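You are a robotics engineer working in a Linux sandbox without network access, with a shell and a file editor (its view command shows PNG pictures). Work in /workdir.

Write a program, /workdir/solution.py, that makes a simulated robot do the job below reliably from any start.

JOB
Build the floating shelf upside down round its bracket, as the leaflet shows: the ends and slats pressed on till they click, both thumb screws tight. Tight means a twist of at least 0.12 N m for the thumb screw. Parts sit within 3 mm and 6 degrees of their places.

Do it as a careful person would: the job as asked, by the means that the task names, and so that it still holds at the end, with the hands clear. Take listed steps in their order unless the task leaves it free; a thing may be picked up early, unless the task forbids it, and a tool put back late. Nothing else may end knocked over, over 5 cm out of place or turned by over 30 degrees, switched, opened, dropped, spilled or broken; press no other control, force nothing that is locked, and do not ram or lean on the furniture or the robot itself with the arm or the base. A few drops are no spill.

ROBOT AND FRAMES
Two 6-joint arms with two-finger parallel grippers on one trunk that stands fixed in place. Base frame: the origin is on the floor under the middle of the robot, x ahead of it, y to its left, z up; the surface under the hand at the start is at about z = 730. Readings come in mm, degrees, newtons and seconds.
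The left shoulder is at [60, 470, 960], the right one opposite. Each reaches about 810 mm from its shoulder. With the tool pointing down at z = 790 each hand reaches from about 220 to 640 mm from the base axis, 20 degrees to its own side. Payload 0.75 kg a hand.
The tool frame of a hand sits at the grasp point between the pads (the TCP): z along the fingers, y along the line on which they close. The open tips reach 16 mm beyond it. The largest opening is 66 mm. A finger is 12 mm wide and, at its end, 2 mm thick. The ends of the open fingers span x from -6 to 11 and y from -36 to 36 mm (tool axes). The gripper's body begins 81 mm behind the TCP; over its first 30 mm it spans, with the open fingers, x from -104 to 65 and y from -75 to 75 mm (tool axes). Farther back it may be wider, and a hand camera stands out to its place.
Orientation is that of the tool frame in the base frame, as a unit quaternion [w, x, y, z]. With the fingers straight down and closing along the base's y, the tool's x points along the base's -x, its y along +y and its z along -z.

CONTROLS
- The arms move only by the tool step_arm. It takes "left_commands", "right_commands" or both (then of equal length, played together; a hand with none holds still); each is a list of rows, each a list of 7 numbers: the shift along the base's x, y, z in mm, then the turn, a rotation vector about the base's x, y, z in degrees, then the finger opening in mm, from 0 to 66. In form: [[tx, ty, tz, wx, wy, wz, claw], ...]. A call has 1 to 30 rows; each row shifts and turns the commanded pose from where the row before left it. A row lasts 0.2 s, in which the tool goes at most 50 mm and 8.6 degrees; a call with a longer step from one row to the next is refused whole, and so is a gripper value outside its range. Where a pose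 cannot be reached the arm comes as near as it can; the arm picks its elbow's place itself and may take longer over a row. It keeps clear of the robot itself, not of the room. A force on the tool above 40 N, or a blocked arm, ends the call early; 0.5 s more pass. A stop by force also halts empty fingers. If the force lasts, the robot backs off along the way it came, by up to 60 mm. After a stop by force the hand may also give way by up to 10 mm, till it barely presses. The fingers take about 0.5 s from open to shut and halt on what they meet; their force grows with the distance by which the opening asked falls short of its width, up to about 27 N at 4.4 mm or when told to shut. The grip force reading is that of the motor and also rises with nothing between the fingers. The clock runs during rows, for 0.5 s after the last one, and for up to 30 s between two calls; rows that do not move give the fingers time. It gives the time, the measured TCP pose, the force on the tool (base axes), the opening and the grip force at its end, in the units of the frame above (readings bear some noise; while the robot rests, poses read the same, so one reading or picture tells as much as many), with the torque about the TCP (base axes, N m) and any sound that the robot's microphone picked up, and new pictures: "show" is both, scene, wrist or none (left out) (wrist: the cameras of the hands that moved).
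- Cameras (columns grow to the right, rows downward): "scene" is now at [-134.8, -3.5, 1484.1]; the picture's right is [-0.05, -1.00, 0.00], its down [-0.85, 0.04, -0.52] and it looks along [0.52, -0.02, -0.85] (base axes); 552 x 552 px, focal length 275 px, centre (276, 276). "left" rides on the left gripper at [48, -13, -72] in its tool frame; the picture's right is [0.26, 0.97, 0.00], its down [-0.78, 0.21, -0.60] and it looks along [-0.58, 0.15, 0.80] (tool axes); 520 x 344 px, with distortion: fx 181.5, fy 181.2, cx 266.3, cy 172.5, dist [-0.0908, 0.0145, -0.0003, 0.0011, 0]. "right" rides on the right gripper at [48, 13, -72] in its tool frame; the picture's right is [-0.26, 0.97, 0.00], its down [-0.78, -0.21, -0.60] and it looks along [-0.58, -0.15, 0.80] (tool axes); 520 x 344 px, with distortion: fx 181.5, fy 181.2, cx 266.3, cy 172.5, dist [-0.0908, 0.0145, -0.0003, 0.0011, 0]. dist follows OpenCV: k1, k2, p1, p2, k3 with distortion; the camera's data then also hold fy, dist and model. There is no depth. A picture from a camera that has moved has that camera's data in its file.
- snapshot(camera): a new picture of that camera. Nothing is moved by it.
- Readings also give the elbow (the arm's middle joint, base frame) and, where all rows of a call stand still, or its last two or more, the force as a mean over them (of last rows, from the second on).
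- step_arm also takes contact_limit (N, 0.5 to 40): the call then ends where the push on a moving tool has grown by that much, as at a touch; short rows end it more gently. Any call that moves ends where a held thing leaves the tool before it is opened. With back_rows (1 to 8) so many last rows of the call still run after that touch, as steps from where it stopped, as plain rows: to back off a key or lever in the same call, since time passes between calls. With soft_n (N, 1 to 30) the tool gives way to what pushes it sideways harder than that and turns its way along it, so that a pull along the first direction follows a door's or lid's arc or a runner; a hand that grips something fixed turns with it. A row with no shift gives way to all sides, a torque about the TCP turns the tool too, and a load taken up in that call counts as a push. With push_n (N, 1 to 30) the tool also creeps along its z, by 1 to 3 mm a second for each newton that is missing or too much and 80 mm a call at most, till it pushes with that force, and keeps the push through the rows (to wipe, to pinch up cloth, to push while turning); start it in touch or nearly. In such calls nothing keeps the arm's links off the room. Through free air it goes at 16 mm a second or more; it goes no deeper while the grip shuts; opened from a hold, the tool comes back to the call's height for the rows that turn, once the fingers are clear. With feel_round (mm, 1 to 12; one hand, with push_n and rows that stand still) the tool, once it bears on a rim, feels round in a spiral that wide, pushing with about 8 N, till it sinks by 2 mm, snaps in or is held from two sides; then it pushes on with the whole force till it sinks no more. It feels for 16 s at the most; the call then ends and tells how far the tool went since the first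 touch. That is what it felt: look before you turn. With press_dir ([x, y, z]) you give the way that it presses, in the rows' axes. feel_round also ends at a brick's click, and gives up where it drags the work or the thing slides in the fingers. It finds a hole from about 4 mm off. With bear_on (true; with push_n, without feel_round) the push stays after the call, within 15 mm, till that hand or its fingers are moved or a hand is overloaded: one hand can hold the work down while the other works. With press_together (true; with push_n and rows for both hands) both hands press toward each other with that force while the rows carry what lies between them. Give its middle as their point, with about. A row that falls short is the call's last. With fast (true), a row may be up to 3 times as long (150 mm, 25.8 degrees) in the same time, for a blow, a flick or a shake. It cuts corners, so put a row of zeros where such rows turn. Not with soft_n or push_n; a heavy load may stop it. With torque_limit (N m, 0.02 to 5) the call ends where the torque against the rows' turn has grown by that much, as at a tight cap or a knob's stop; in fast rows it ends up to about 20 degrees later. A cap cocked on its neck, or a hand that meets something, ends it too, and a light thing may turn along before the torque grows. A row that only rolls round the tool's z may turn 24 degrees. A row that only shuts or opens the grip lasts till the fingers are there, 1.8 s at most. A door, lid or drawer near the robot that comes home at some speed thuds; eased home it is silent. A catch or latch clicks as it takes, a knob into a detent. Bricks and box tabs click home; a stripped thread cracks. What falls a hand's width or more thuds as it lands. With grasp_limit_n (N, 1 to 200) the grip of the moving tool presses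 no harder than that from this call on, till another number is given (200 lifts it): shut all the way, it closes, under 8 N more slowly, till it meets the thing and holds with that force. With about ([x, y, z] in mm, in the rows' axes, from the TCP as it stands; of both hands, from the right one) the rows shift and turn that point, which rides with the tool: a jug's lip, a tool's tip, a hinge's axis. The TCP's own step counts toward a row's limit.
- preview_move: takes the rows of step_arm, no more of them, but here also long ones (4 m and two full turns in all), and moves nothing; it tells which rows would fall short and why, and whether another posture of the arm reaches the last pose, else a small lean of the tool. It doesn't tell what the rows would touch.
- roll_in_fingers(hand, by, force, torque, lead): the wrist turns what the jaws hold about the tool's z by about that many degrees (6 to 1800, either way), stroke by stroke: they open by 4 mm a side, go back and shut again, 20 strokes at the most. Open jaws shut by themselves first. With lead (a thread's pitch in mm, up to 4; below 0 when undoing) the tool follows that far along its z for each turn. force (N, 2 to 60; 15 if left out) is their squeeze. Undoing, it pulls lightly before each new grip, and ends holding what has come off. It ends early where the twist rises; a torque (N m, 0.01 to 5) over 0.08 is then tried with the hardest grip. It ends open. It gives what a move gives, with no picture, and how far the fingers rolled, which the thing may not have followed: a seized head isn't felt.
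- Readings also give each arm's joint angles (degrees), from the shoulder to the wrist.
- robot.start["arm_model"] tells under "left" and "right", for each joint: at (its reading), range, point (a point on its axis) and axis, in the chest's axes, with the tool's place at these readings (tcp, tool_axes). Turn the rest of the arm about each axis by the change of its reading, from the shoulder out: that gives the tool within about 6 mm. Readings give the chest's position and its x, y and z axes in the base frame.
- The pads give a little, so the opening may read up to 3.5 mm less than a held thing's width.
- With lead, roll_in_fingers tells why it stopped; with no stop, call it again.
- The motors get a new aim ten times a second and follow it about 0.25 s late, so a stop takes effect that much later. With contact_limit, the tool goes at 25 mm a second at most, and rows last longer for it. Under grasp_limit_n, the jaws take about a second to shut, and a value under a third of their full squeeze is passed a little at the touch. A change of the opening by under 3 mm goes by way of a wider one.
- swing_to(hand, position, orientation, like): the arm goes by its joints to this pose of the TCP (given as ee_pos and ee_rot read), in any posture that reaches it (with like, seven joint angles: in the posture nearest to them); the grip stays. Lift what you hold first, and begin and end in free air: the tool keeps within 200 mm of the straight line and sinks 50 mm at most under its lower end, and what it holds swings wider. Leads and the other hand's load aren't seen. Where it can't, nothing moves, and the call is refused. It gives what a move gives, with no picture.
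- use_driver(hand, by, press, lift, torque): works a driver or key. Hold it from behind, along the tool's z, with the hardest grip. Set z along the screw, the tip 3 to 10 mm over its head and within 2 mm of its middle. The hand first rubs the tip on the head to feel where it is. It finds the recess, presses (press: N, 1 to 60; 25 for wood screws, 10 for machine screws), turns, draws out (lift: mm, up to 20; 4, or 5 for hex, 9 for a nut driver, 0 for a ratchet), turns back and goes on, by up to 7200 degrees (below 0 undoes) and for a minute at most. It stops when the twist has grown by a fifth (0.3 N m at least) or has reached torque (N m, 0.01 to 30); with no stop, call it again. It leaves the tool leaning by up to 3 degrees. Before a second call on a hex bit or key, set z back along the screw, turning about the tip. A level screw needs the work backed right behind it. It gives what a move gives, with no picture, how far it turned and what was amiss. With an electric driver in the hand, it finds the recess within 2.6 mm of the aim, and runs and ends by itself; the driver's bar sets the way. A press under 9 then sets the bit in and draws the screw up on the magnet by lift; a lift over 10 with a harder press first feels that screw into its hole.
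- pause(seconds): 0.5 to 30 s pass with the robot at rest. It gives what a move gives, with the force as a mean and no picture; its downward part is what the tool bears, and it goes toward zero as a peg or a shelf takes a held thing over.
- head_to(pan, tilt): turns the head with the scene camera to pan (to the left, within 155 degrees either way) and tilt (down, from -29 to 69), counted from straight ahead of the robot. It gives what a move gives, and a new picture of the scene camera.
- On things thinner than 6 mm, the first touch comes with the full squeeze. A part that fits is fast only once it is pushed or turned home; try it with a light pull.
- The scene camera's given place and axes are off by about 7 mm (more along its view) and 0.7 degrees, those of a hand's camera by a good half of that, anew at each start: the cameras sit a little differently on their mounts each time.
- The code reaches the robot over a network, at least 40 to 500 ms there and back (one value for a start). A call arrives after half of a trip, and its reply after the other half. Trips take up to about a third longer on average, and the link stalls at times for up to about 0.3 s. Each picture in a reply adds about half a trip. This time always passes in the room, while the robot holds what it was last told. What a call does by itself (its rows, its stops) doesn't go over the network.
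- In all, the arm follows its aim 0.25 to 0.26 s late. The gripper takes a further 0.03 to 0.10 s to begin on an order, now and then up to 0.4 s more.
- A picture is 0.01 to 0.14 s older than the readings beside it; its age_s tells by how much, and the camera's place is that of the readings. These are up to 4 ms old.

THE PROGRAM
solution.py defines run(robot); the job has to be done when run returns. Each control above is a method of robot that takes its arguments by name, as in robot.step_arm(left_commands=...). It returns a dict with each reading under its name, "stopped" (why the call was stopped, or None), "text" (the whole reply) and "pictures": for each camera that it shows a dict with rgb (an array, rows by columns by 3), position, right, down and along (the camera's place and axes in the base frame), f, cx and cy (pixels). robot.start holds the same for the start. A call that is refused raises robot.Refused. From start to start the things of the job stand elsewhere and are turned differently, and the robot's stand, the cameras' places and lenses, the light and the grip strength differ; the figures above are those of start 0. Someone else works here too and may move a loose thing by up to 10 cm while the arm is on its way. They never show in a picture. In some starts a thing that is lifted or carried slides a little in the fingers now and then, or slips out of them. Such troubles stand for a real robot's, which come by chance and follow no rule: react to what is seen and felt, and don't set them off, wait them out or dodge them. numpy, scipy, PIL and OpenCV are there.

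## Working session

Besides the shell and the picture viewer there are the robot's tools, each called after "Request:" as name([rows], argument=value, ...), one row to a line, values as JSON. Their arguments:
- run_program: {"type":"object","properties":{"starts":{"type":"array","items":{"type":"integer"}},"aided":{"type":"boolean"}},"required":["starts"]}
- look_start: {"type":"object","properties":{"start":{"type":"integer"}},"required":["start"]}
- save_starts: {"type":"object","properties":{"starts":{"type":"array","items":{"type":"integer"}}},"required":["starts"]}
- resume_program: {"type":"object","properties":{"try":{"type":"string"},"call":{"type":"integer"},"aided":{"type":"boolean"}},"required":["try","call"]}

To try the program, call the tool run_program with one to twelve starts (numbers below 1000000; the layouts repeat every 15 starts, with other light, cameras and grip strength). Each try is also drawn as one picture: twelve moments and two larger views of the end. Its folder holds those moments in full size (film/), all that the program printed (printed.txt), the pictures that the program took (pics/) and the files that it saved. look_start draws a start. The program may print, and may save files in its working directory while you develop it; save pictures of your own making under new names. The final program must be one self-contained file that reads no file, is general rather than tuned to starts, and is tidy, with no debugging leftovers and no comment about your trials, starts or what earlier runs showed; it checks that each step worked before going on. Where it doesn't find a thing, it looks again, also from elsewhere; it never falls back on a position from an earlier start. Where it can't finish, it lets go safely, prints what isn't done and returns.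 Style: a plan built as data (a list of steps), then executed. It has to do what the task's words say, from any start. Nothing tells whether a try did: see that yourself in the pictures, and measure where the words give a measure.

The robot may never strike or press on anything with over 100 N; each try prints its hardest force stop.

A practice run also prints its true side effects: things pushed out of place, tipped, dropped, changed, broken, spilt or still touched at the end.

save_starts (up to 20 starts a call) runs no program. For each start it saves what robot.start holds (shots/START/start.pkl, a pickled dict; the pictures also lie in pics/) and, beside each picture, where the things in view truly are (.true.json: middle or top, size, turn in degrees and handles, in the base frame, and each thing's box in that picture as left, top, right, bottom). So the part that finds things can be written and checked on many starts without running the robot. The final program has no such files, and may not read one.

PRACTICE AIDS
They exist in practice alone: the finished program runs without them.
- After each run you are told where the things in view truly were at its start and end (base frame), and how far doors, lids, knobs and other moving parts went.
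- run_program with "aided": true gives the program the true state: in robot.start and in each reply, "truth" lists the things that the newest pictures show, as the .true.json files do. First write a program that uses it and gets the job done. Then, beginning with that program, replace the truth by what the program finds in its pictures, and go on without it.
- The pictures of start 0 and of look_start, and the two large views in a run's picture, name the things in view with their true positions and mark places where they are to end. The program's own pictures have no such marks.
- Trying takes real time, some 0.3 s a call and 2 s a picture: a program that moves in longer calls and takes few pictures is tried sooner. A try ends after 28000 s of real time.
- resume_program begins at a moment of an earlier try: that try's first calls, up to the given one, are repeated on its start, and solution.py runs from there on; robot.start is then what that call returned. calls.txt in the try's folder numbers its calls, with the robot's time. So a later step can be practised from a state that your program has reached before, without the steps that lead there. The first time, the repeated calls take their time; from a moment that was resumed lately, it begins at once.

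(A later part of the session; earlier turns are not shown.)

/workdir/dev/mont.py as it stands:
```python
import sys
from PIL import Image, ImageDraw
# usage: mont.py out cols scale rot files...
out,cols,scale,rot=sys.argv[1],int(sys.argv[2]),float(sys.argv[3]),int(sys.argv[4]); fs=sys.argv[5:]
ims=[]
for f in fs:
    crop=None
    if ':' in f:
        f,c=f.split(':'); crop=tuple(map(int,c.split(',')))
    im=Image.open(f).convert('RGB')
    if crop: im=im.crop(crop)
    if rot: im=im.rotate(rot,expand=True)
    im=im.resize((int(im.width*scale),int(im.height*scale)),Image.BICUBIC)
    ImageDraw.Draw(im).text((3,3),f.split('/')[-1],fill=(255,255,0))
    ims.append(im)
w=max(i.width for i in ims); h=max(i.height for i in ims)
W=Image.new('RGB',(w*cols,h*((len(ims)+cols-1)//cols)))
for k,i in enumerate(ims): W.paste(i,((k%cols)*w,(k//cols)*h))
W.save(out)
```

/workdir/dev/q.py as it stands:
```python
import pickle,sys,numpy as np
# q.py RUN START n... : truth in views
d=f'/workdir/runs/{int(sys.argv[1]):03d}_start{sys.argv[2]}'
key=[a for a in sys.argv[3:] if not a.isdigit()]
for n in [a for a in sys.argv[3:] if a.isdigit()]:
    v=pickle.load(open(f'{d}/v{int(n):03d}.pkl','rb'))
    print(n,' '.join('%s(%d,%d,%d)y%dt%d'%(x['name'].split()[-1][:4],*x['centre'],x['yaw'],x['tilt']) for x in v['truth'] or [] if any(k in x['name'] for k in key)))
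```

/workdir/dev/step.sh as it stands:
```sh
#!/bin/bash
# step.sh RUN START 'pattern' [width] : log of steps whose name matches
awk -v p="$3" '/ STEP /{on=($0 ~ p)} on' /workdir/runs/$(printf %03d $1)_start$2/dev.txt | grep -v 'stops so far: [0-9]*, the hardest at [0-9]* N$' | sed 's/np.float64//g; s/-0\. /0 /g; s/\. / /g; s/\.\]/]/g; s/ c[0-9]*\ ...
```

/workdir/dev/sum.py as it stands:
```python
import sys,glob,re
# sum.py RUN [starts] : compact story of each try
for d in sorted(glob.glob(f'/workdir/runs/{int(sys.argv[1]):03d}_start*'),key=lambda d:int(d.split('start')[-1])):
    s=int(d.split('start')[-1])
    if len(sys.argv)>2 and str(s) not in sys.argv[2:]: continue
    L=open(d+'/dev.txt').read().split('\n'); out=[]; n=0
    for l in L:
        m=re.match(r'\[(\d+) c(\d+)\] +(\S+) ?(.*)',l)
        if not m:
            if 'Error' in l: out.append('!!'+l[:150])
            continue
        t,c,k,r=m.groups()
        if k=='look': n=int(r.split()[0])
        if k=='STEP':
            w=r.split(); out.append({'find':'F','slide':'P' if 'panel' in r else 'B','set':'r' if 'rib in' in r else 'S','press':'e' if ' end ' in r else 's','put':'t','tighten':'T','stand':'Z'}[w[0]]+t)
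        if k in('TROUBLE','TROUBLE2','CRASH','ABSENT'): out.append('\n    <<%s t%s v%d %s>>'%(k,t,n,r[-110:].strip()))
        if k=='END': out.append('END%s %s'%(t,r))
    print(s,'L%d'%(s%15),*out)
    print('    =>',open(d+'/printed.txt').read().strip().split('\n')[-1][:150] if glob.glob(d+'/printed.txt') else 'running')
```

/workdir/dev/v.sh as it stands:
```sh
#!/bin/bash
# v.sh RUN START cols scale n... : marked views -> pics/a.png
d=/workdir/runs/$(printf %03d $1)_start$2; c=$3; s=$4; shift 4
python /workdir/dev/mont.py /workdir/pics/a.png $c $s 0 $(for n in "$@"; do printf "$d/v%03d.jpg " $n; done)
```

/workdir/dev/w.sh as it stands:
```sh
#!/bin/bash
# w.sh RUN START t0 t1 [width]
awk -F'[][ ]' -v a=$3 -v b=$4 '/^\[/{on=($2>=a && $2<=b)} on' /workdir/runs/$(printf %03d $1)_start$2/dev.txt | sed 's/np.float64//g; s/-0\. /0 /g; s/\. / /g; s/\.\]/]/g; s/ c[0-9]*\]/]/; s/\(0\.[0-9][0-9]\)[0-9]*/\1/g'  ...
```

View /workdir/pics/a.png

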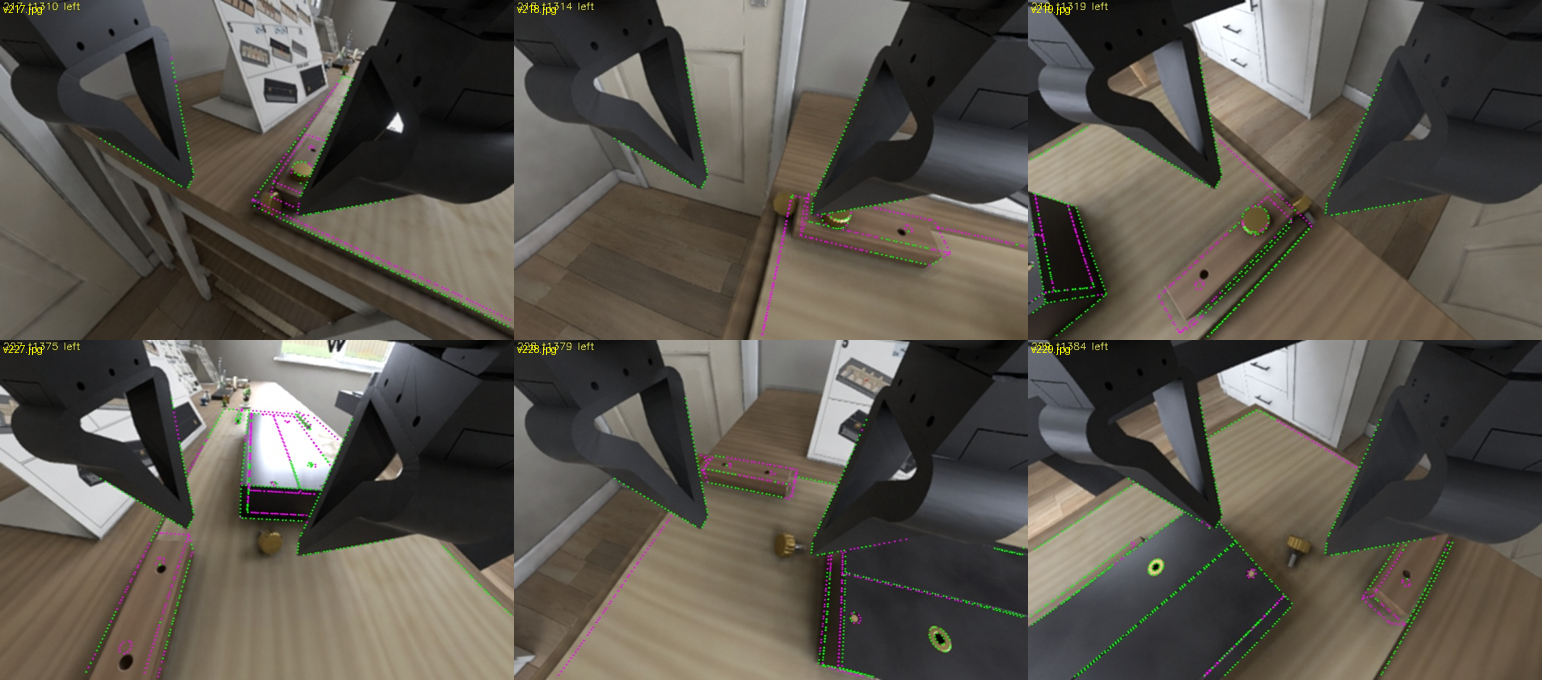

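```bash
cd /workdir; dev/step.sh 41 46 'slide the bracket' 230 | head -42; dev/step.sh 41 43 'slide the bracket' 230 | grep -E "bracket [-0-9]|slide|TROUBLE|LEG|FINAL"
```

```text
[694] STEP slide the bracket through the spar
[694] LEG bracket 2.02 left Stop [-48 25 26 122 -122 11] [429.25 5.84 749.3] 0.66
[699]  look 103 l 0.2s [0 -0.2 0.7 0.2 -0.1 -0.1] P0.75/169 B0.56/374 bracket:0.78/142[1.3 0.5 0 0 0 0.2] E[-6.9 -3 0.5] t0.0/0
[704]  look 104 l 0.2s [-0.3 0.4 0.3 0.1 0.2 -0] P0.93/99 B0.72/194 bracket:0.78/224[-0.2 -0.5 0 0 0 -0.4] E[-7 -3.5 0.5] t0.0/0
[707]  look 105 l 0.2s [0.1 0.3 0.1 0.1 0 0.1] P0.84/100 B0.60/210 bracket:0.73/212[-0.2 0 0 0 0 0.1] E[-7.2 -3.4 0.5] t0.0/0
[713] at bracket [1.22 0.1 0.43 -0.14 0.27 0.44]
[717]  look 106 l 0.2s [0.1 -0.3 0 0.1 0.1 0.3] P0.82/132 B0.57/235 bracket:0.83/118[-0.2 0.3 -0.4 -0.2 0.5 0.2] E[-7.8 -3.5 0.4] t0.5/0
[720]  look 107 l 0.3s [0.7 -0.6 -0.1 0.1 0.1 0.3] P0.82/180 B0.58/237 panel:0.82/180[1.3 -0.2 0 0 0 0.1] E[-6.3 -5.3 0] t0.0/0 bracket:0.89/119[0 0.1 0 0 0.1 -0] E[-6.6 -3.6 0.3] t2.6/3
[723]  look 108 l 0.3s [0.2 0.2 0.3 0 0.1 0.1] P0.82/150 B0.54/215 panel:0.82/150[-0.4 0.2 0 0 0 -0.1] E[-6.6 -5.1 0] t0.0/0 bracket:0.92/120[-0.1 0.1 -0.1 -0.1 0.1 0] E[-6.8 -3.4 0.4] t3.0/3
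[726]  look 109 l 0.2s [0.4 -0.2 0 0.1 0 0.1] P0.80/151 B0.63/176 bracket:0.88/119[0 0.1 0 -0.1 0 -0] E[-6.9 -3.3 0.3] t2.7/3
[739]  look 110 l 0.4s [0.1 0 0.2 0.1 0 0.1] P0.76/148 B0.63/199 panel:0.76/148[2.5 -2.2 0 0 0 0.1] E[-6.7 -5.3 0] t0.0/0 bracket:0.79/112[0 0 0 0 0 -0] E[-6.7 -4.6 0] t2.6/2
[739] bracket 0 -50.29 b(389,5,765)y-89t2 p(447,7,763)y-89t0
[742]  look 111 l 0.3s [0.3 0.1 -0.3 0 0.1 0] P0.79/151 B0.58/220 panel:0.79/151[0.7 -0.2 0 0 0 0] E[-6 -5.5 0] t0.0/0 bracket:0.91/116[0.1 0.2 0.2 -0.1 -0.1 0.1] E[-7.1 -4 0.5] t2.4/2
[744]  look 112 l 0.2s [0.2 -0.1 0.5 0 0 0.1] P0.79/155 B0.59/213 bracket:0.87/117[0 0 0 -0.1 0 -0] E[-6.8 -4.1 0.5] t2.5/2
[758]  look 113 l 0.4s [0.2 -0.3 0.1 0.1 0 0.1] P0.80/160 B0.56/171 panel:0.80/160[2 -1.7 0 0 0 -0.1] E[-7.1 -5.1 0] t0.0/0 bracket:0.76/106[0 0 0.2 0.2 -0.2 -0.1] E[-6.9 -4.4 0.8] t2.3/2
[758] bracket 1 -49.06 b(393,4,767)y-90t2 p(450,5,763)y-89t0
[761]  look 114 l 0.4s [0.2 0.1 -0.4 0 0.1 -0] P0.81/154 B0.59/185 panel:0.81/154[0.9 -0.1 0 0 0 0.1] E[-6.2 -5.2 0] t0.0/0 bracket:0.87/116[-0.1 0.1 -0.1 -0.3 0.2 0.1] E[-6.5 -4.2 1] t2.8/3
[763]  look 115 l 0.3s [0.2 -0.1 -0.1 0 0.1 -0] P0.77/153 B0.53/218 bracket:0.85/117[0 0 0 -0.1 0.1 -0] E[-6.5 -4.2 0.4] t2.7/2
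[776]  look 116 l 0.4s [0.1 -0.1 0.4 0 0 0.1] P0.76/153 B0.63/169 panel:0.76/153[3.4 -2.1 0 0 0 0.2] E[-6 -5.1 0] t0.0/0 bracket:0.76/110[0.1 -0.1 0.2 -0.3 -0.2 0.1] E[-6.3 -3.9 0.3] t2.5/2
[776] bracket -1 -50.19 b(395,0,766)y-89t2 p(453,3,763)y-89t0
[779]  look 117 l 0.3s [0.3 0 -0.3 0 0.1 0] P0.79/161 B0.53/216 panel:0.79/161[0.5 -0.1 0 0 0 0] E[-5.6 -5.2 0] t0.0/0 bracket:0.81/117[0 0.2 0.1 0 -0.1 0] E[-6.3 -4.1 0.6] t2.5/2
[782]  look 118 l 0.2s [0.2 0 0.2 0 0.1 0] P0.82/151 B0.60/215 bracket:0.71/117[0 0 0 0 0.1 -0] E[-6.9 -3.9 0.7] t2.7/3
[795]  look 119 l 0.3s [0.2 -0.2 0.1 0.1 -0.1 0] P0.76/155 B0.65/169 panel:0.76/155[0.8 -0.6 0 0 0 0.2] E[-5.8 -5.8 0] t0.0/0 bracket:0.89/105[0.1 0.2 0.3 0.2 -0.3 0.1] E[-6.4 -4.7 1.2] t2.3/2
[795]  look 120 l 0.3s [0.1 -0.1 0 0 0 0] P0.76/154 B0.63/168 panel:0.76/154[0.3 -0.5 0 0 0 0.1] E[-5.8 -6 0] t0.0/0 bracket:0.81/108[0 0.1 0 -0.1 0.1 0] E[-6.3 -3.7 0.2] t2.3/2
[795] bracket 0 -50.15 b(396,0,765)y-89t2 p(454,3,763)y-89t0
[799]  look 121 l 0.4s [0.1 0.2 -0.4 0 0 -0] P0.77/154 B0.54/225 panel:0.77/154[0.3 -0.3 0 0 0 0.1] E[-5.5 -6.3 0] t0.0/0 bracket:0.90/118[-0.1 -0.2 -0.2 -0.1 0.2 -0.2] E[-6.4 -4.6 0.8] t2.6/3
[799]  look 122 l 0.4s [0.1 0.1 -0.1 0 0 -0] P0.78/153 B0.56/219 panel:0.78/153[0.3 -0.3 0 0 0 0.3] E[-5.4 -6.3 0] t0.0/0 bracket:0.90/116[0 0 0 0 0 -0] E[-6.5 -4.7 0.9] t2.6/3
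[803]  look 123 l 0.2s [0.3 -0.4 0.4 0 0.1 0] P0.75/150 B0.58/217 bracket:0.81/116[-0.1 0 -0.1 0 0.2 -0] E[-6.1 -3.8 1.2] t2.8/3
[816]  look 124 l 0.3s [0.2 0 0.1 0 -0.1 0.2] P0.77/156 B0.62/170 panel:0.77/156[1.3 -0.7 0 0 0 -0] E[-6.2 -5.6 0] t0.0/0 bracket:0.85/106[0.1 0 0.2 0.1 -0.3 -0] E[-7.1 -3.5 0.6] t2.1/2
[816]  look 125 l 0.3s [0.1 0 0.1 0 0 0.1] P0.77/157 B0.63/170 panel:0.77/157[0.2 -0.6 0 0 0 0.2] E[-6.2 -5.8 0] t0.0/0 bracket:0.86/103[0 0 0.1 0 -0.1 -0] E[-7.1 -3.7 0.6] t2.1/2
[816] bracket 2 -49.95 b(398,0,766)y-89t2 p(456,2,763)y-89t0
[820]  look 126 l 0.3s [0.1 0.1 0 0 0 -0.1] P0.80/148 B0.51/220 panel:0.80/148[1 -0.7 0 0 0 -0] E[-6.3 -6.5 0] t0.0/0 bracket:0.83/117[-0.1 -0.1 -0.2 -0.2 0.3 -0] E[-6.2 -4.2 0.8] t2.8/2
[820]  look 127 l 0.4s [0.1 0.1 -0.1 0 0 -0] P0.79/148 B0.53/218 panel:0.79/148[0.4 -0.5 0 0 0 0.2] E[-6.1 -6.5 0] t0.0/0 bracket:0.85/116[0 0 0 -0.1 0 0] E[-6.2 -4.2 0.9] t2.8/2
[823]  look 128 l 0.1s [0 -0.3 0.3 0 0 -0] P0.82/144 B0.60/198 bracket:0.82/115[-0.1 0.1 -0.1 0 0.2 -0] E[-6.5 -4.5 1.2] t2.7/2
[837]  look 129 l 0.4s [0.1 -0.3 0 0 0.1 0] P0.82/149 B0.68/165 panel:0.82/149[3.4 -1.2 0 0 0 0.4] E[-6.3 -5.9 0] t0.0/0 bracket:0.77/110[0.1 0.3 0 0.2 -0.1 0.2] E[-6.6 -3.6 0.7] t2.6/2
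[837] bracket -2 -51.30 b(401,-5,764)y-89t2 p(459,0,763)y-89t0
[840]  look 130 l 0.4s [0.2 0.4 -0.2 0.1 0 0] P0.81/154 B0.55/216 panel:0.81/154[0.2 -0.3 0 0 0 0] E[-6.1 -6.2 0] t0.0/0 bracket:0.85/115[-0.1 0 -0.2 -0.1 0.2 -0.1] E[-6.1 -4 0.8] t2.8/2
[842]  look 131 l 0.2s [0.2 0.1 0.3 0 0 0] P0.80/157 B0.67/180 bracket:0.79/115[0 0 0 0 0.1 -0.1] E[-6.4 -4.3 0.5] t2.6/2
[856]  look 132 l 0.3s [0.1 0.4 -0.1 0 0 0.1] P0.78/156 B0.70/125 panel:0.78/156[2.4 -1.4 0 0 0 -0.1] E[-6.9 -6.4 0] t0.0/0 bracket:0.77/108[0 -0.1 0.1 -0.2 -0.1 -0.1] E[-6.8 -4.6 -0.2] t2.5/2
[856] bracket 0.50 -50.03 b(405,-4,766)y-89t2 p(463,-1,763)y-89t0
[859]  look 133 l 0.3s [0.1 0.1 0 0 0 0.1] P0.81/154 B0.69/178 panel:0.81/154[0.3 0 0 0 0 0] E[-6.6 -6.4 0] t0.0/0 bracket:0.79/114[0.1 0.1 0.2 -0.1 -0.2 0.1] E[-7.3 -3.7 0.6] t2.2/2
[861]  look 134 l 0.2s [0.2 -0.2 0.2 0 0 0] P0.83/154 B0.70/176 bracket:0.80/115[0 0 0 -0.1 0.1 -0] E[-7.1 -3.9 0.3] t2.6/2
[1591] STEP slide the bracket through the spar
[1591] LEG bracket 2.06 right Stop [-48 -25 26 -122 -122 -11] [471.96 -40.84 749.3] -1.34
[1630] bracket 0 -52.31 b(438,-43,765)y-91t3 p(496,-44,763)y-90t0
[1644] bracket 1 -52.66 b(442,-44,766)y-90t2 p(499,-44,763)y-89t0
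[1657] bracket -1 -51.51 b(447,-47,766)y-89t2 p(502,-45,763)y-87t0
[1671] bracket 0 -51.40 b(449,-50,766)y-86t2 p(505,-45,763)y-85t0
[1685] bracket 2 -52.34 b(451,-48,766)y-85t3 p(509,-44,763)y-84t0
[1698] bracket -2 -51.89 b(457,-51,766)y-83t2 p(514,-43,763)y-83t0
[1712] bracket 0.50 -51.39 b(463,-51,767)y-83t3 p(517,-43,763)y-81t0
[1725] bracket -0.50 -51.57 b(465,-54,766)y-80t2 p(520,-44,763)y-79t0
[1728] TROUBLE slide the bracket through the spar the bracket's arms did not find the windows 
[1778] STEP slide the bracket through the spar
[1778] LEG bracket 2.25 right Stop [-48 -18 27 -122 122 11] [472.43 -42.47 749.3] 1.83
[1817] bracket 0 -44.55 b(439,-48,766)y-88t2 p(493,-45,763)y-88t0
[1820] slide -30 [-31.8 -0.94 1.59 -0.17 2.25 0.32] b(453,-48,767)y-87t2 p(493,-45,763)y-88t0
[1822] slide -20 [-21.44 -0.42 1.08 -0.06 2.53 0.26] b(464,-46,766)y-88t2 p(493,-45,763)y-88t0
[1825] slide -10 [-10.27 -0.39 0.79 -0.11 2.7 -0.1] b(475,-46,766)y-88t3 p(493,-45,763)y-88t0
[1827] slide -3 [-4.35 0.32 0.48 -0.08 2.69 -0.14] b(481,-45,765)y-88t3 p(493,-45,763)y-88t0
[1828] slide 0 [-1.37 0.26 -0.13 -0.09 3.2 -0.29] b(485,-45,765)y-88t2 p(493,-45,763)y-88t0
[1829] slide 0 [0.04 0 -0.38 -0.07 1.85 0.23] b(485,-45,765)y-88t1 p(493,-45,763)y-88t0
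[1835] FINAL bracket [0.37 -0.46 0.26 0.15 0.75 0.21] high 1.32 ((0.78), 248)
```

```bash
cd /workdir; for d in runs/04[01]_start*; do echo -n "$d: "; grep -E "\] bracket [-0-9]" $d/dev.txt | awk '{printf "%s(%d) ",$4,$5}'; grep -h "FINAL spar" $d/dev.txt | cut -d' ' -f5-12; done; cat dev/lib.py | head -60; dev/v.sh 41 46 2 1 109 110 113 116
```

```text
runs/040_start18: 0(-44) [-0.01 0.31 -0.97 0.28 -0.24 0.06] high -0.32
runs/040_start19: 0(-49) 1(-50) -1(-50) 0(-49) 2(-49) -2(-43) [-0.2 0.1 -0.92 0.08 -0.26 -0.04] high -0.22
runs/040_start20: runs/040_start22: 0(-43) [0.18 0.26 -1.02 0.29 -0.07 -0.32] high -0.80
runs/040_start23: 0(-48) 1(-49) -1(-48) 0(-44) [0.62 -0.18 -1.04 -0.23 0.11 0.08] high -0.72
runs/040_start29: runs/041_start32: 0(-43) [-0.02 -0.66 -1.14 -0.21 0.4 0.19] high -0.06
runs/041_start35: 0(-44) [0.02 -0.08 -0.26 0.36 0.03 -0.06] high -0.14
runs/041_start36: 0(-43) [-0.81 -0.22 0.27 -0.15 0.14 -0.22] high 0.66
runs/041_start37: 0(-42) [-0.29 0.21 0. -0.14 0.28 0.03] high 0.74
runs/041_start38: 0(-47) 1(-45) [-0.28 0.11 -2.29 0.29 -0.32 -0.06] high -1.41
runs/041_start39: 0(-44) [-0.55 0.14 -0.37 -0.35 0.04 -0.06] high -0.23
runs/041_start40: 0(-44) [-0.36 0.6 -1.33 0.22 -0.56 0.09] high 0.15
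runs/041_start41: 0(-48) 1(-47) [0.02 -0.35 -0.47 -0.28 -0.2 0.16] high 0.09
runs/041_start42: 0(-43) [0.13 0.52 -1. 0.39 0.13 0.21] high -0.62
runs/041_start43: 0(-52) 1(-52) -1(-51) 0(-51) 2(-52) -2(-51) 0.50(-51) -0.50(-51) 0(-44) [0.86 -0.94 -0.91 -0.35 -0.14 -0.31] high -0.50
runs/041_start44: 0(-43) [0.16 -0.38 -0.02 -0.07 0.16 0.09] high 0.41
runs/041_start46: 0(-50) 1(-49) -1(-50) 0(-50) 2(-49) -2(-51) 0.50(-50) -0.50(-50) [0.08 -0.32 -0.56 -0.07 0.01 -0.34] high -0.52
import glob,pickle,sys,time,os
for _f in sorted(glob.glob('/workdir/src/*.py')): exec(compile(open(_f).read(),_f,'exec'))
np.set_printoptions(precision=2,suppress=True,linewidth=190)
def camT(pic):
    u,_,v=np.linalg.svd(np.stack([pic['right'],pic['down'],pic['along']],1)); return pose(u@v,pic['position'])
def readT(st,h):
    q=st[h+'_ee_rot']; return pose(Rotation.from_quat([*q[1:],q[0]]).as_matrix(),st[h+'_ee_pos'])
def draw(view,bodies=None,s=1.2,rot=True,text='',gamma=1):
    im=cv2.resize(np.ascontiguousarray(view.rgb[...,::-1]),None,fx=s,fy=s,interpolation=cv2.INTER_CUBIC)
    if gamma!=1: im=(255*(im/255.)**gamma).astype(np.uint8)
    for m in gather([view],bodies,2,3 if s>1.5 else 4):
        hit=(m.strength*np.exp(-.5*(m.offsets/.9)**4)).max(1)
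        for p,h in zip(m.pixels,hit): cv2.circle(im,tuple(np.int32(((p+.5)*s-.5)*16)),12,(0,255,0) if h>.3 else (255,0,255),-1,cv2.LINE_AA,4)
    if rot and view.rgb.shape[0]!=view.rgb.shape[1]: im=np.ascontiguousarray(im[::-1,::-1])
    cv2.putText(im,str(text),(4,14),0,.5,(0,255,255),1)
    return im
def sheet(ims,cols,name='/workdir/pics/a.png'):
    h=max(i.shape[0] for i in ims); w=max(i.shape[1] for i in ims)
    W=np.zeros((h*((len(ims)+cols-1)//cols),w*cols,3),np.uint8)
    for k,i in enumerate(ims): W[k//cols*h:k//cols*h+i.shape[0],k%cols*w:k%cols*w+i.shape[1]]=i
    cv2.imwrite(name,W)
def survey(s): return [e for e in pickle.load(open(glob.glob(f'/workdir/runs/00[67]_start{s}/log.pkl')[0],'rb')) if 'pic' in e]
def truths(L):
    th={}
    for e in L:
        for x in e['truth'] or []: th[(x['name'],tuple(x['centre']))]=x
    return list(th.values())
def true_bodies(th):
    B=[]
    for x in th:
        c=x['centre']; n=x['name']; z=x['foot_top_z'][0]; k=None
        if x['tilt']: continue
        if 'rib' in n: k='RIB',shift(c[0],c[1],z)@turn(Z,x['yaw']+90)
        if 'spar' in n: k='SPAR',shift(c[0],c[1],z)@turn(Z,x['yaw'])
        if 'end piece' in n: k='END',shift(c[0],c[1],z)@turn(Z,x['yaw']+90)
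        if 'slat' in n: k=('DRILLED' if 'drill' in n and 'DRILLED' in globals() else 'SLAT'),shift(c[0],c[1],z)@turn(Z,x['yaw'])
        if 'panel' in n: k='PANEL',shift(c[0],c[1],z)@turn(Z,x['yaw']+90)
        if 'board' in n: k='BOARD',shift(c[0],c[1],739)@turn(Z,x['yaw']+90)
        if 'bracket' in n and 'BRACKET' in globals(): k='BRACKET',shift(c[0],c[1],z)@turn(Z,x['yaw']+90)
        if 'screw' in n and 'SCREW' in globals(): k='SCREW',shift(c[0],c[1],z)
        if k: b=Body(globals()[k[0]],[Link(k[1])]); b.name=k[0]; B.append(b)
    return B
MOUNTS=pickle.load(open('/workdir/dev/mounts.pkl','rb'))
def hand_view(e,s,B,mount=None):
    h=e['cam']; t=Link(readT(e['state'],h)); w=e['state'][h+'_gripper_width']
    v=View(e['pic'],[t,mount or Link(MOUNTS[s,h])],B+[Body(FINGER,[t,Link(finger_pose(sd,w))],1.0) for sd in (-1,1)]); v.tool=t; v.read=t.value; v.h=h; v.q=np.delete(e['state'][h+'_joint angles'],2); return v
def ortho(v,T,ur,vr,s=4,grid=10,gamma=1,text=''):
    U,W=np.meshgrid(np.arange(ur[0],ur[1],1/s),np.arange(vr[1],vr[0],-1/s)); P=carry(inverse(v.pose)@T,np.stack([U,W,0*U],-1))
    uv=v.project(P).astype(np.float32); uv[P[...,2]<10]=-9
    im=cv2.remap(np.ascontiguousarray(v.rgb[...,::-1]),uv,None,cv2.INTER_CUBIC); im=(255*(im/255.)**gamma).astype(np.uint8)
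    for u in range(int(np.ceil(ur[0]/grid))*grid,int(ur[1]),grid):
        x=int(round((u-ur[0])*s)); im[::3,x]=(255,0,0) ; 
        if u%(2*grid)==0: cv2.putText(im,str(u),(x+1,im.shape[0]-3),0,.35,(0,0,255))
    for w in range(int(np.ceil(vr[0]/grid))*grid+0,int(vr[1]),grid):
        y=min(int(round((vr[1]-w)*s)),im.shape[0]-1); im[y,::3]=(255,0,0)
        if w%(2*grid)==0: cv2.putText(im,str(w),(1,y-1),0,.35,(0,0,255))
    cv2.putText(im,str(text),(30,12),0,.45,(0,255,255))
    return im
def plot(series,w=400,h=260,title='',xr=None,yr=None,lines=True):
    im=np.full((h,w,3),255,np.uint8); X_=np.concatenate([s[0] for s in series]); Y_=np.concatenate([s[1] for s in series])
```

View /workdir/pics/a.png

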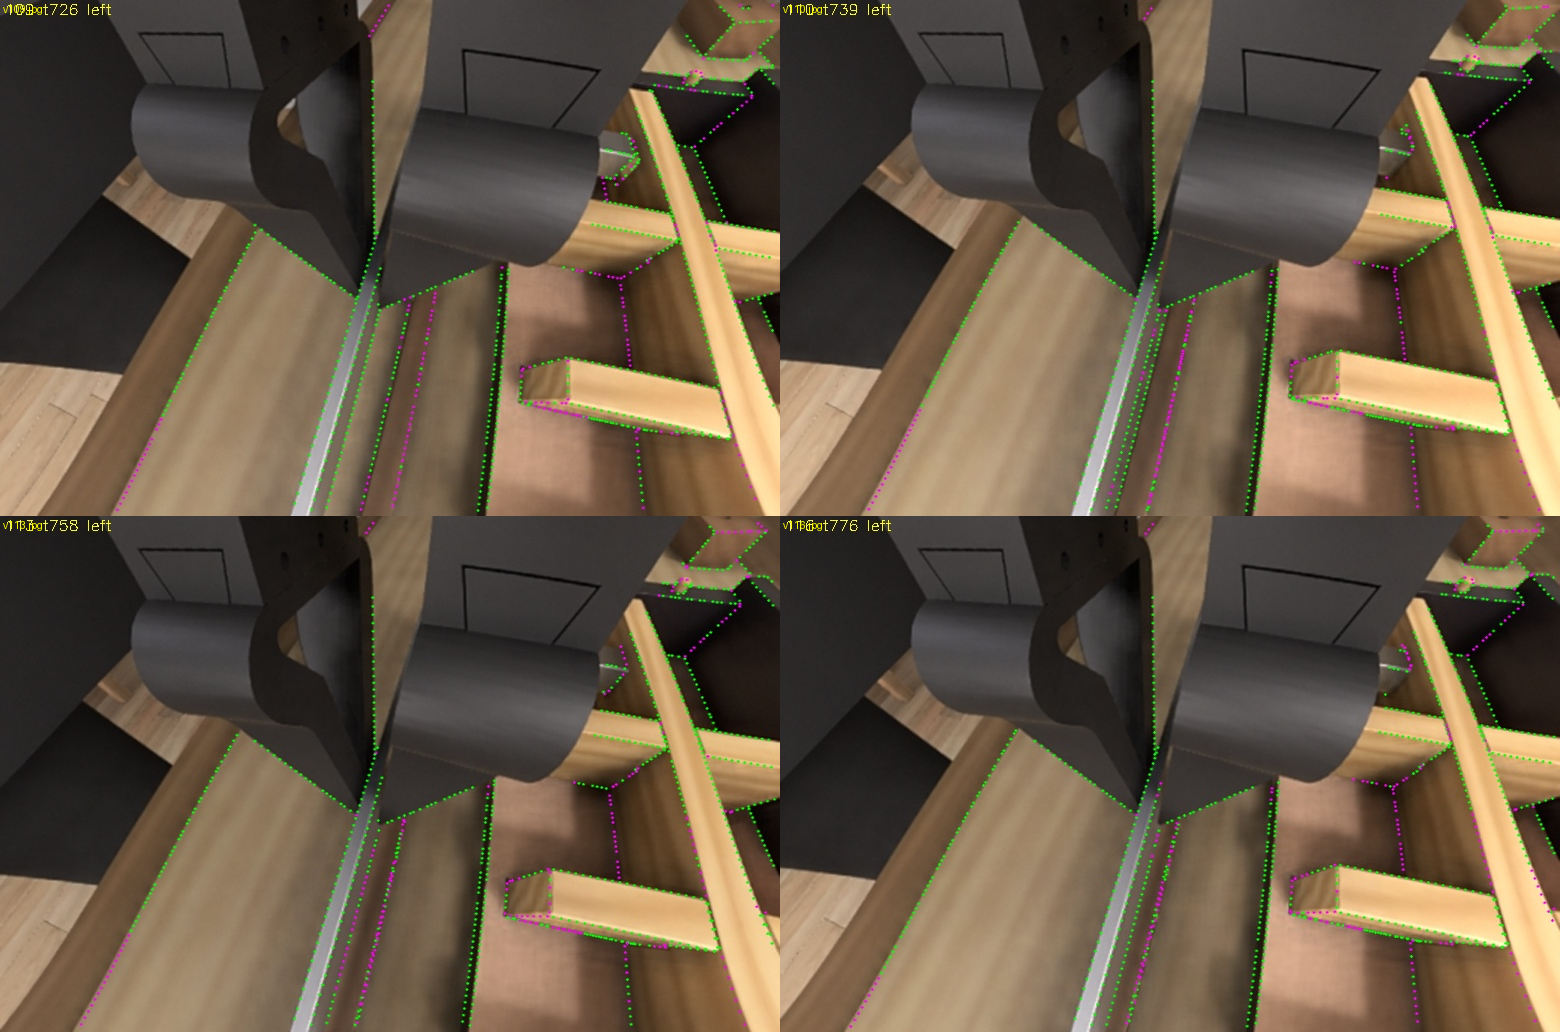

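```bash
cd /workdir; python dev/sum.py 41 43 40 42 46 41 | cut -c1-210; grep -n -B3 "TROUBLE.*not where it was" runs/041_start4[023]/dev.txt | cut -c1-230 | sed 's/runs.041_start//'
```

```text
40 L10 F0 F46 P156 r242 r373 r430 S479 e547 e652 B707 s773 s853 t923 T1031 t1187 
    <<TROUBLE t1203 v192 put the left thumb screw in the thumb screw is not where it was>> F1218 t1265 T1368 END1527 cpu 212.33
    => The shelf is built, and both thumb screws are tight.
41 L11 F0 F47 P195 r232 r361 r418 S469 e537 e685 B737 s823 s894 
    <<TROUBLE t932 v158 pped: stopped in row 5 (right hand): the held thing left the tool; the commanded pose is now the measured one>> F946 
    <<TROUBLE t1005 v174 find the parts not found: drilled slat>> F1017 
    <<TROUBLE t1074 v190 find the parts not found: drilled slat>> F1086 
    <<TROUBLE t1144 v206 find the parts not found: drilled slat>> F1155 s1169 
    <<TROUBLE t1212 v213 l passed its limit at 46 N (the readings are from after the stop); the commanded pose is now the measured one>> s1226 
    <<TROUBLE t1256 v219 l passed its limit at 46 N (the readings are from after the stop); the commanded pose is now the measured one>> s1269 
    <<TROUBLE t1300 v224 l passed its limit at 44 N (the readings are from after the stop); the commanded pose is now the measured one>> s1313 
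    <<TROUBLE t1344 v229 l passed its limit at 47 N (the readings are from after the stop); the commanded pose is now the measured one>> s1357 
    <<TROUBLE t1387 v234 l passed its limit at 47 N (the readings are from after the stop); the commanded pose is now the measured one>> END1400 cpu 235.15
    => Not done: press the drilled slat on; put the right thumb screw in; tighten the right thumb screw; put the left thumb screw in; tighten the left thumb 
42 L12 F0 F42 P154 r192 r306 r358 S406 e465 e578 B625 s690 s762 t833 
    <<TROUBLE t845 v154 put the right thumb screw in the thumb screw is not where it was>> F859 t886 T930 t1066 T1112 END1248 cpu 156.62
    => The shelf is built, and both thumb screws are tight.
43 L13 F0 F40 P123 
    <<ABSENT t230 v43 drilled slat>> F230 r245 r297 r348 S393 
    <<TROUBLE t403 v74 set the spar across the ribs the spar is not where it was>> F413 
    <<TROUBLE t557 v105 find the parts not found: spar>> F566 
    <<TROUBLE t651 v127 find the parts not found: spar>> F663 
    <<TROUBLE t818 v161 find the parts not found: spar>> F830 
    <<TROUBLE t931 v186 find the parts not found: spar>> F943 Z955 
    <<TROUBLE t1006 v199 stand the thumb screws safely the thumb screw is not seen in its place>> F1018 S1044 
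    <<TROUBLE t1054 v207 set the spar across the ribs the spar is not where it was>> F1065 
    <<TROUBLE t1185 v235 find the parts not found: spar>> F1196 
    <<TROUBLE t1300 v260 find the parts not found: spar>> F1309 S1323 e1378 Z1474 
    <<TROUBLE t1524 v300 stand the thumb screws safely the thumb screw did not find its hole>> e1549 B1591 
    <<TROUBLE t1728 v349 slide the bracket through the spar the bracket's arms did not find the windows>> P1751 B1778 s1835 s1907 t1968 T2061 t2198 
    <<TROUBLE t2208 v448 put the left thumb screw in the thumb screw is not where it was>> F2219 t2248 T2291 END2433 cpu 290.87
    => The shelf is built, and both thumb screws are tight.
46 L1 F0 F52 P178 r273 r329 r383 S438 e514 e638 B694 
    <<TROUBLE t879 v136 slide the bracket through the spar the bracket's arms did not find the windows>> P911 
    <<TROUBLE t911 v141 slide the panel within reach of both hands there is no other place for the drilled slat>> P946 
    <<TROUBLE t946 v141 slide the panel within reach of both hands there is no other place for the drilled slat>> P981 
    <<TROUBLE t981 v141 slide the panel within reach of both hands there is no other place for the drilled slat>> P1004 
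    <<TROUBLE t1004 v141 slide the panel within reach of both hands there is no other place for the drilled slat>> P1027 
    <<TROUBLE t1027 v141 slide the panel within reach of both hands there is no other place for the drilled slat>> P1046 
    <<TROUBLE t1046 v141 slide the panel within reach of both hands there is no other place for the drilled slat>> END1065 cpu 320.83
    => Not done: slide the panel within reach of both hands; slide the bracket through the spar; press the plain slat on; press the drilled slat on; put the 
40/dev.txt-380-[1201 c661]  look 190 l 0.1s [0.6 0.3 1.2 -0. -0. 0.] P0.75/72 B0.83/204 thumb screw:0.78/38[1. 0.4 0.2 -0.1 -0.1 0.] E[-14.1 0.9 -0.2] t1.5/0
40/dev.txt-381-[1203 c663]  look 191 l 0.1s [-0.2 -0.2 0.2 -0. 0. 0.] P0.84/77 B0.75/146 thumb screw:0.02/43[0. -0.2 -0. 0. 0. 0.] E[-93.8 -42.1 -0.2] t1.5/180 ABS:thum1
40/dev.txt-382-[1203 c664]  look 192 l 0.1s [-0.1 -0.1 0. -0. 0. 0.] P0.84/78 B0.75/141 thumb screw:0.13/49[-1.3 0.3 -0. 0.2 -0. -0.] E[-110.6 -49.1 -0.3] t1.4/180 ABS:thum2
40/dev.txt:383:[1203 c664] TROUBLE put the left thumb screw in the thumb screw is not where it was 
--
42/dev.txt-298-[839 c501]  look 152 l 0.1s [-0. -0.8 0. 0.1 0. 0.] P0.00/0 B0.68/194 thumb screw:0.61/30[0.5 -0.1 -0. -0.8 -0.9 1.3] E[-10.4 -13.2 -1.1] t2.9/0
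42/dev.txt-299-[843 c503]  look 153 l 0.1s [1.3 -0.5 -0.1 0.1 0.2 -0.] P0.00/0 B0.58/127 thumb screw:0.57/50[0.3 0. 0.1 0.1 -0. -0.] E[-10.1 -13.2 -0.9] t2.9/0
42/dev.txt-300-[845 c505]  look 154 l 0.1s [0.1 -0.2 0.1 0.1 0.1 0.1] P0.00/0 B0.69/188 thumb screw:0.31/53[0. -0. 0.1 0.1 0.1 0.1] E[-10.1 -13.2 -0.9] t2.9/0
42/dev.txt:301:[845 c505] TROUBLE put the right thumb screw in the thumb screw is not where it was 
--
43/dev.txt-132-[393 c220] STEP set the spar across the ribs
43/dev.txt-133-[393 c220] LEG spar 2.25 right Stop [-30. 0. 29. 0. 162. 0.] [477.83 -39.51 749.] 89.53
43/dev.txt-134-[403 c223]  look 74 r 0.2s [-0.2 -0.2 0.7 -0. 0. 0.] P0.65/125 B0.33/194 spar:0.34/109[-1.4 -0.5 0. 0. 0. 4.4] E[-10.2 5.1 -17.] t0.0/7
43/dev.txt:135:[403 c223] TROUBLE set the spar across the ribs the spar is not where it was 
--
43/dev.txt-291-[1044 c554] LEG spar 2.29 right Stop [30. 0. 29. 178. 0. -28.] [478.17 -39.63 749.] -90.76
43/dev.txt-292-[1054 c557]  look 206 r 0.1s [-0.2 -0.1 0.2 -0. 0.1 0.1] P0.63/128 B0.39/192 spar:0.22/111[-3.4 0.3 0. 0. 0. -0.2] E[-12.4 -1.6 -17.] t0.0/7
43/dev.txt-293-[1054 c558]  look 207 r 0.2s [-0. -0.1 -0. -0. -0. 0.] P0.65/127 B0.38/190 spar:0.35/121[0.2 -0.8 0. 0. 0. -0.2] E[2.9 6.5 -17.] t0.0/7
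43/dev.txt:294:[1054 c558] TROUBLE set the spar across the ribs the spar is not where it was 
--
43/dev.txt-703-[2198 c1350] STEP put the left thumb screw in
43/dev.txt-704-[2198 c1350] LEG thumb screw 2.11 left Stop [0. -1. 38. 102. 133. -13.] [445.67 66.72 787.] 32.33
43/dev.txt-705-[2208 c1353]  look 448 l 0.1s [-0.5 -1.2 0.6 -0.1 -0. 0.1] P0.70/22 B0.41/200 thumb screw:0.35/21[0.6 0.7 -0.4 0.1 -0.5 -0.3] E[-22.8 2.7 -12.] t5.9/63
43/dev.txt:706:[2208 c1353] TROUBLE put the left thumb screw in the thumb screw is not where it was 
```

```bash
cd /workdir; dev/w.sh 41 43 123 232 170 | grep -v "^\[[0-9]*\] *bear" | head -40; python dev/q.py 41 43 30 36 40 43 50 60 70 74 spar; dev/v.sh 41 43 2 0.9 35 74 76 77
```

```text
[123]  look 31 l 0.2s [0.1 0.8 0.8 -0.1 0.2 0.1] P0.95/4 B0.48/267 
[123] screw [626.55 302.08 766] [((0.6), 3), ((0.6), 3), ((0.57), 4), ((0.55), 10), ((0.54), 8), ((0.54), 12)]
[123] STEP slide the panel within reach of both hands
[123] targets [inf inf inf inf inf inf inf inf inf inf inf inf inf 18.5 17.7 17.3 16.9 16.5 16.4]
[123] LEG spar 8.35 right Stop [-91 0 26 178 0 28] [449.07 -340.08 739] -44.92
[163]  look 32 r 0.3s [0.2 -1.8 -1.4 -0.1 0.2 0.3] P0.75/184 B0.48/291 spar:0.56/149[0.1 1.4 0 0 0 0.2] E[-12.5 3.6 0] t0.0/0
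[167]  look 33 r 0.2s [-1.1 0.3 -0.5 0 0.1 -0.1] P0.87/257 B0.43/169 spar:0.87/104[0.3 0 0 0 0 0.1] E[-12.5 3.9 0] t0.0/0
[170]  look 34 r 0.2s [-0.1 -0.3 -0.1 -0.1 -0.1 0.1] P0.87/201 B0.53/93 spar:0.90/191[0.2 0.5 0 0 0 -0] E[-13 4.1 0] t0.0/0
[174] at spar [-0.91 0.25 0.94 0.11 -0.14 0.03]
[177]  look 35 r 0.2s [-0.3 -0.2 -0.2 0.1 0.1 0] P0.85/267 B0.50/81 spar:0.53/189[0 -0.1 0 -0.5 0 0.2] E[-11.8 3.9 17.4] t0.6/4
[186]  look 36 r 0.3s [0.9 -1.2 0.7 -0.1 0.3 0.4] P0.71/481 B0.36/144 spar:0.61/185[-0.1 -1 -0.1 0.8 0.1 -0.6] E[-11.9 4 22.6] t2.1/6 ABS:dril1
[189]  look 37 r 0.2s [0.3 -0.1 -0.3 0 -0.1 0] P0.74/445 B0.36/76 spar:0.67/177[0 1.1 -0.1 0.6 0 0.7] E[-12.8 5.6 8.5] t0.3/4 ABS:dril2
[191]  look 38 r 0.3s [-0.1 0.2 -0.3 -0.1 0 0] P0.77/445 B0.39/76 spar:0.54/147[-0.7 -0.9 -4.2 -0.5 1.1 -0.1] E[-12.6 5.5 -1.3] t1.0/7 ABS:dril3
[198]  look 39 r 0.2s [-0.3 0.1 0.1 -0.1 0.1 0.1] P0.68/348 B0.33/151 spar:0.70/173[0.3 0.8 0 0 0 0.5] E[-11.5 5.6 -17] t0.0/7 ABS:dril4
[204]  look 40 r 0.3s [0.4 -0.3 -0.3 0 0.2 0] P0.82/388 B0.48/120 panel:0.82/388[-1.3 0.4 0 0 0 -0.1] E[-12.2 5.5 0] t0.0/0 ABS:spar1 ABS:dril4
[208]  look 41 r 0.2s [0.6 0.1 -0.1 0.1 0 -0.1] P0.79/290 B0.56/296 panel:0.79/290[0.3 0.9 0 0 0 0.2] E[-11.9 6.4 0] t0.0/0 ABS:spar1 ABS:dril4
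[210]  look 42 r 0.2s [0.3 0.3 -0.2 -0.1 0 -0] P0.80/307 B0.60/232 panel:0.80/307[0.3 0 0 0 0 -0.2] E[-11.7 6.3 0] t0.0/0 ABS:spar1 ABS:dril4
[217] at panel [-0.17 -0.02 0.49 -0.08 0.04 0.29]
[230]  look 43 r 0.2s [0.5 -0.1 0.4 0.1 0.1 -0.1] P0.77/318 B0.55/216 panel:0.77/318[0.8 0.6 0 0 0 -0.5] E[-12.4 5.9 0] t0.0/0 ABS:spar1 ABS:dril5
[230] ABSENT drilled slat
[230] STEP find the parts
30 spar(460,56,755)y-93t0
36 spar(458,-346,789)y134t6
40 spar(464,-344,772)y135t7
43 spar(464,-344,772)y135t7
50 spar(464,-344,772)y135t7
60 spar(464,-344,772)y135t7
70 spar(464,-344,772)y135t7
74 spar(464,-344,772)y135t7
```

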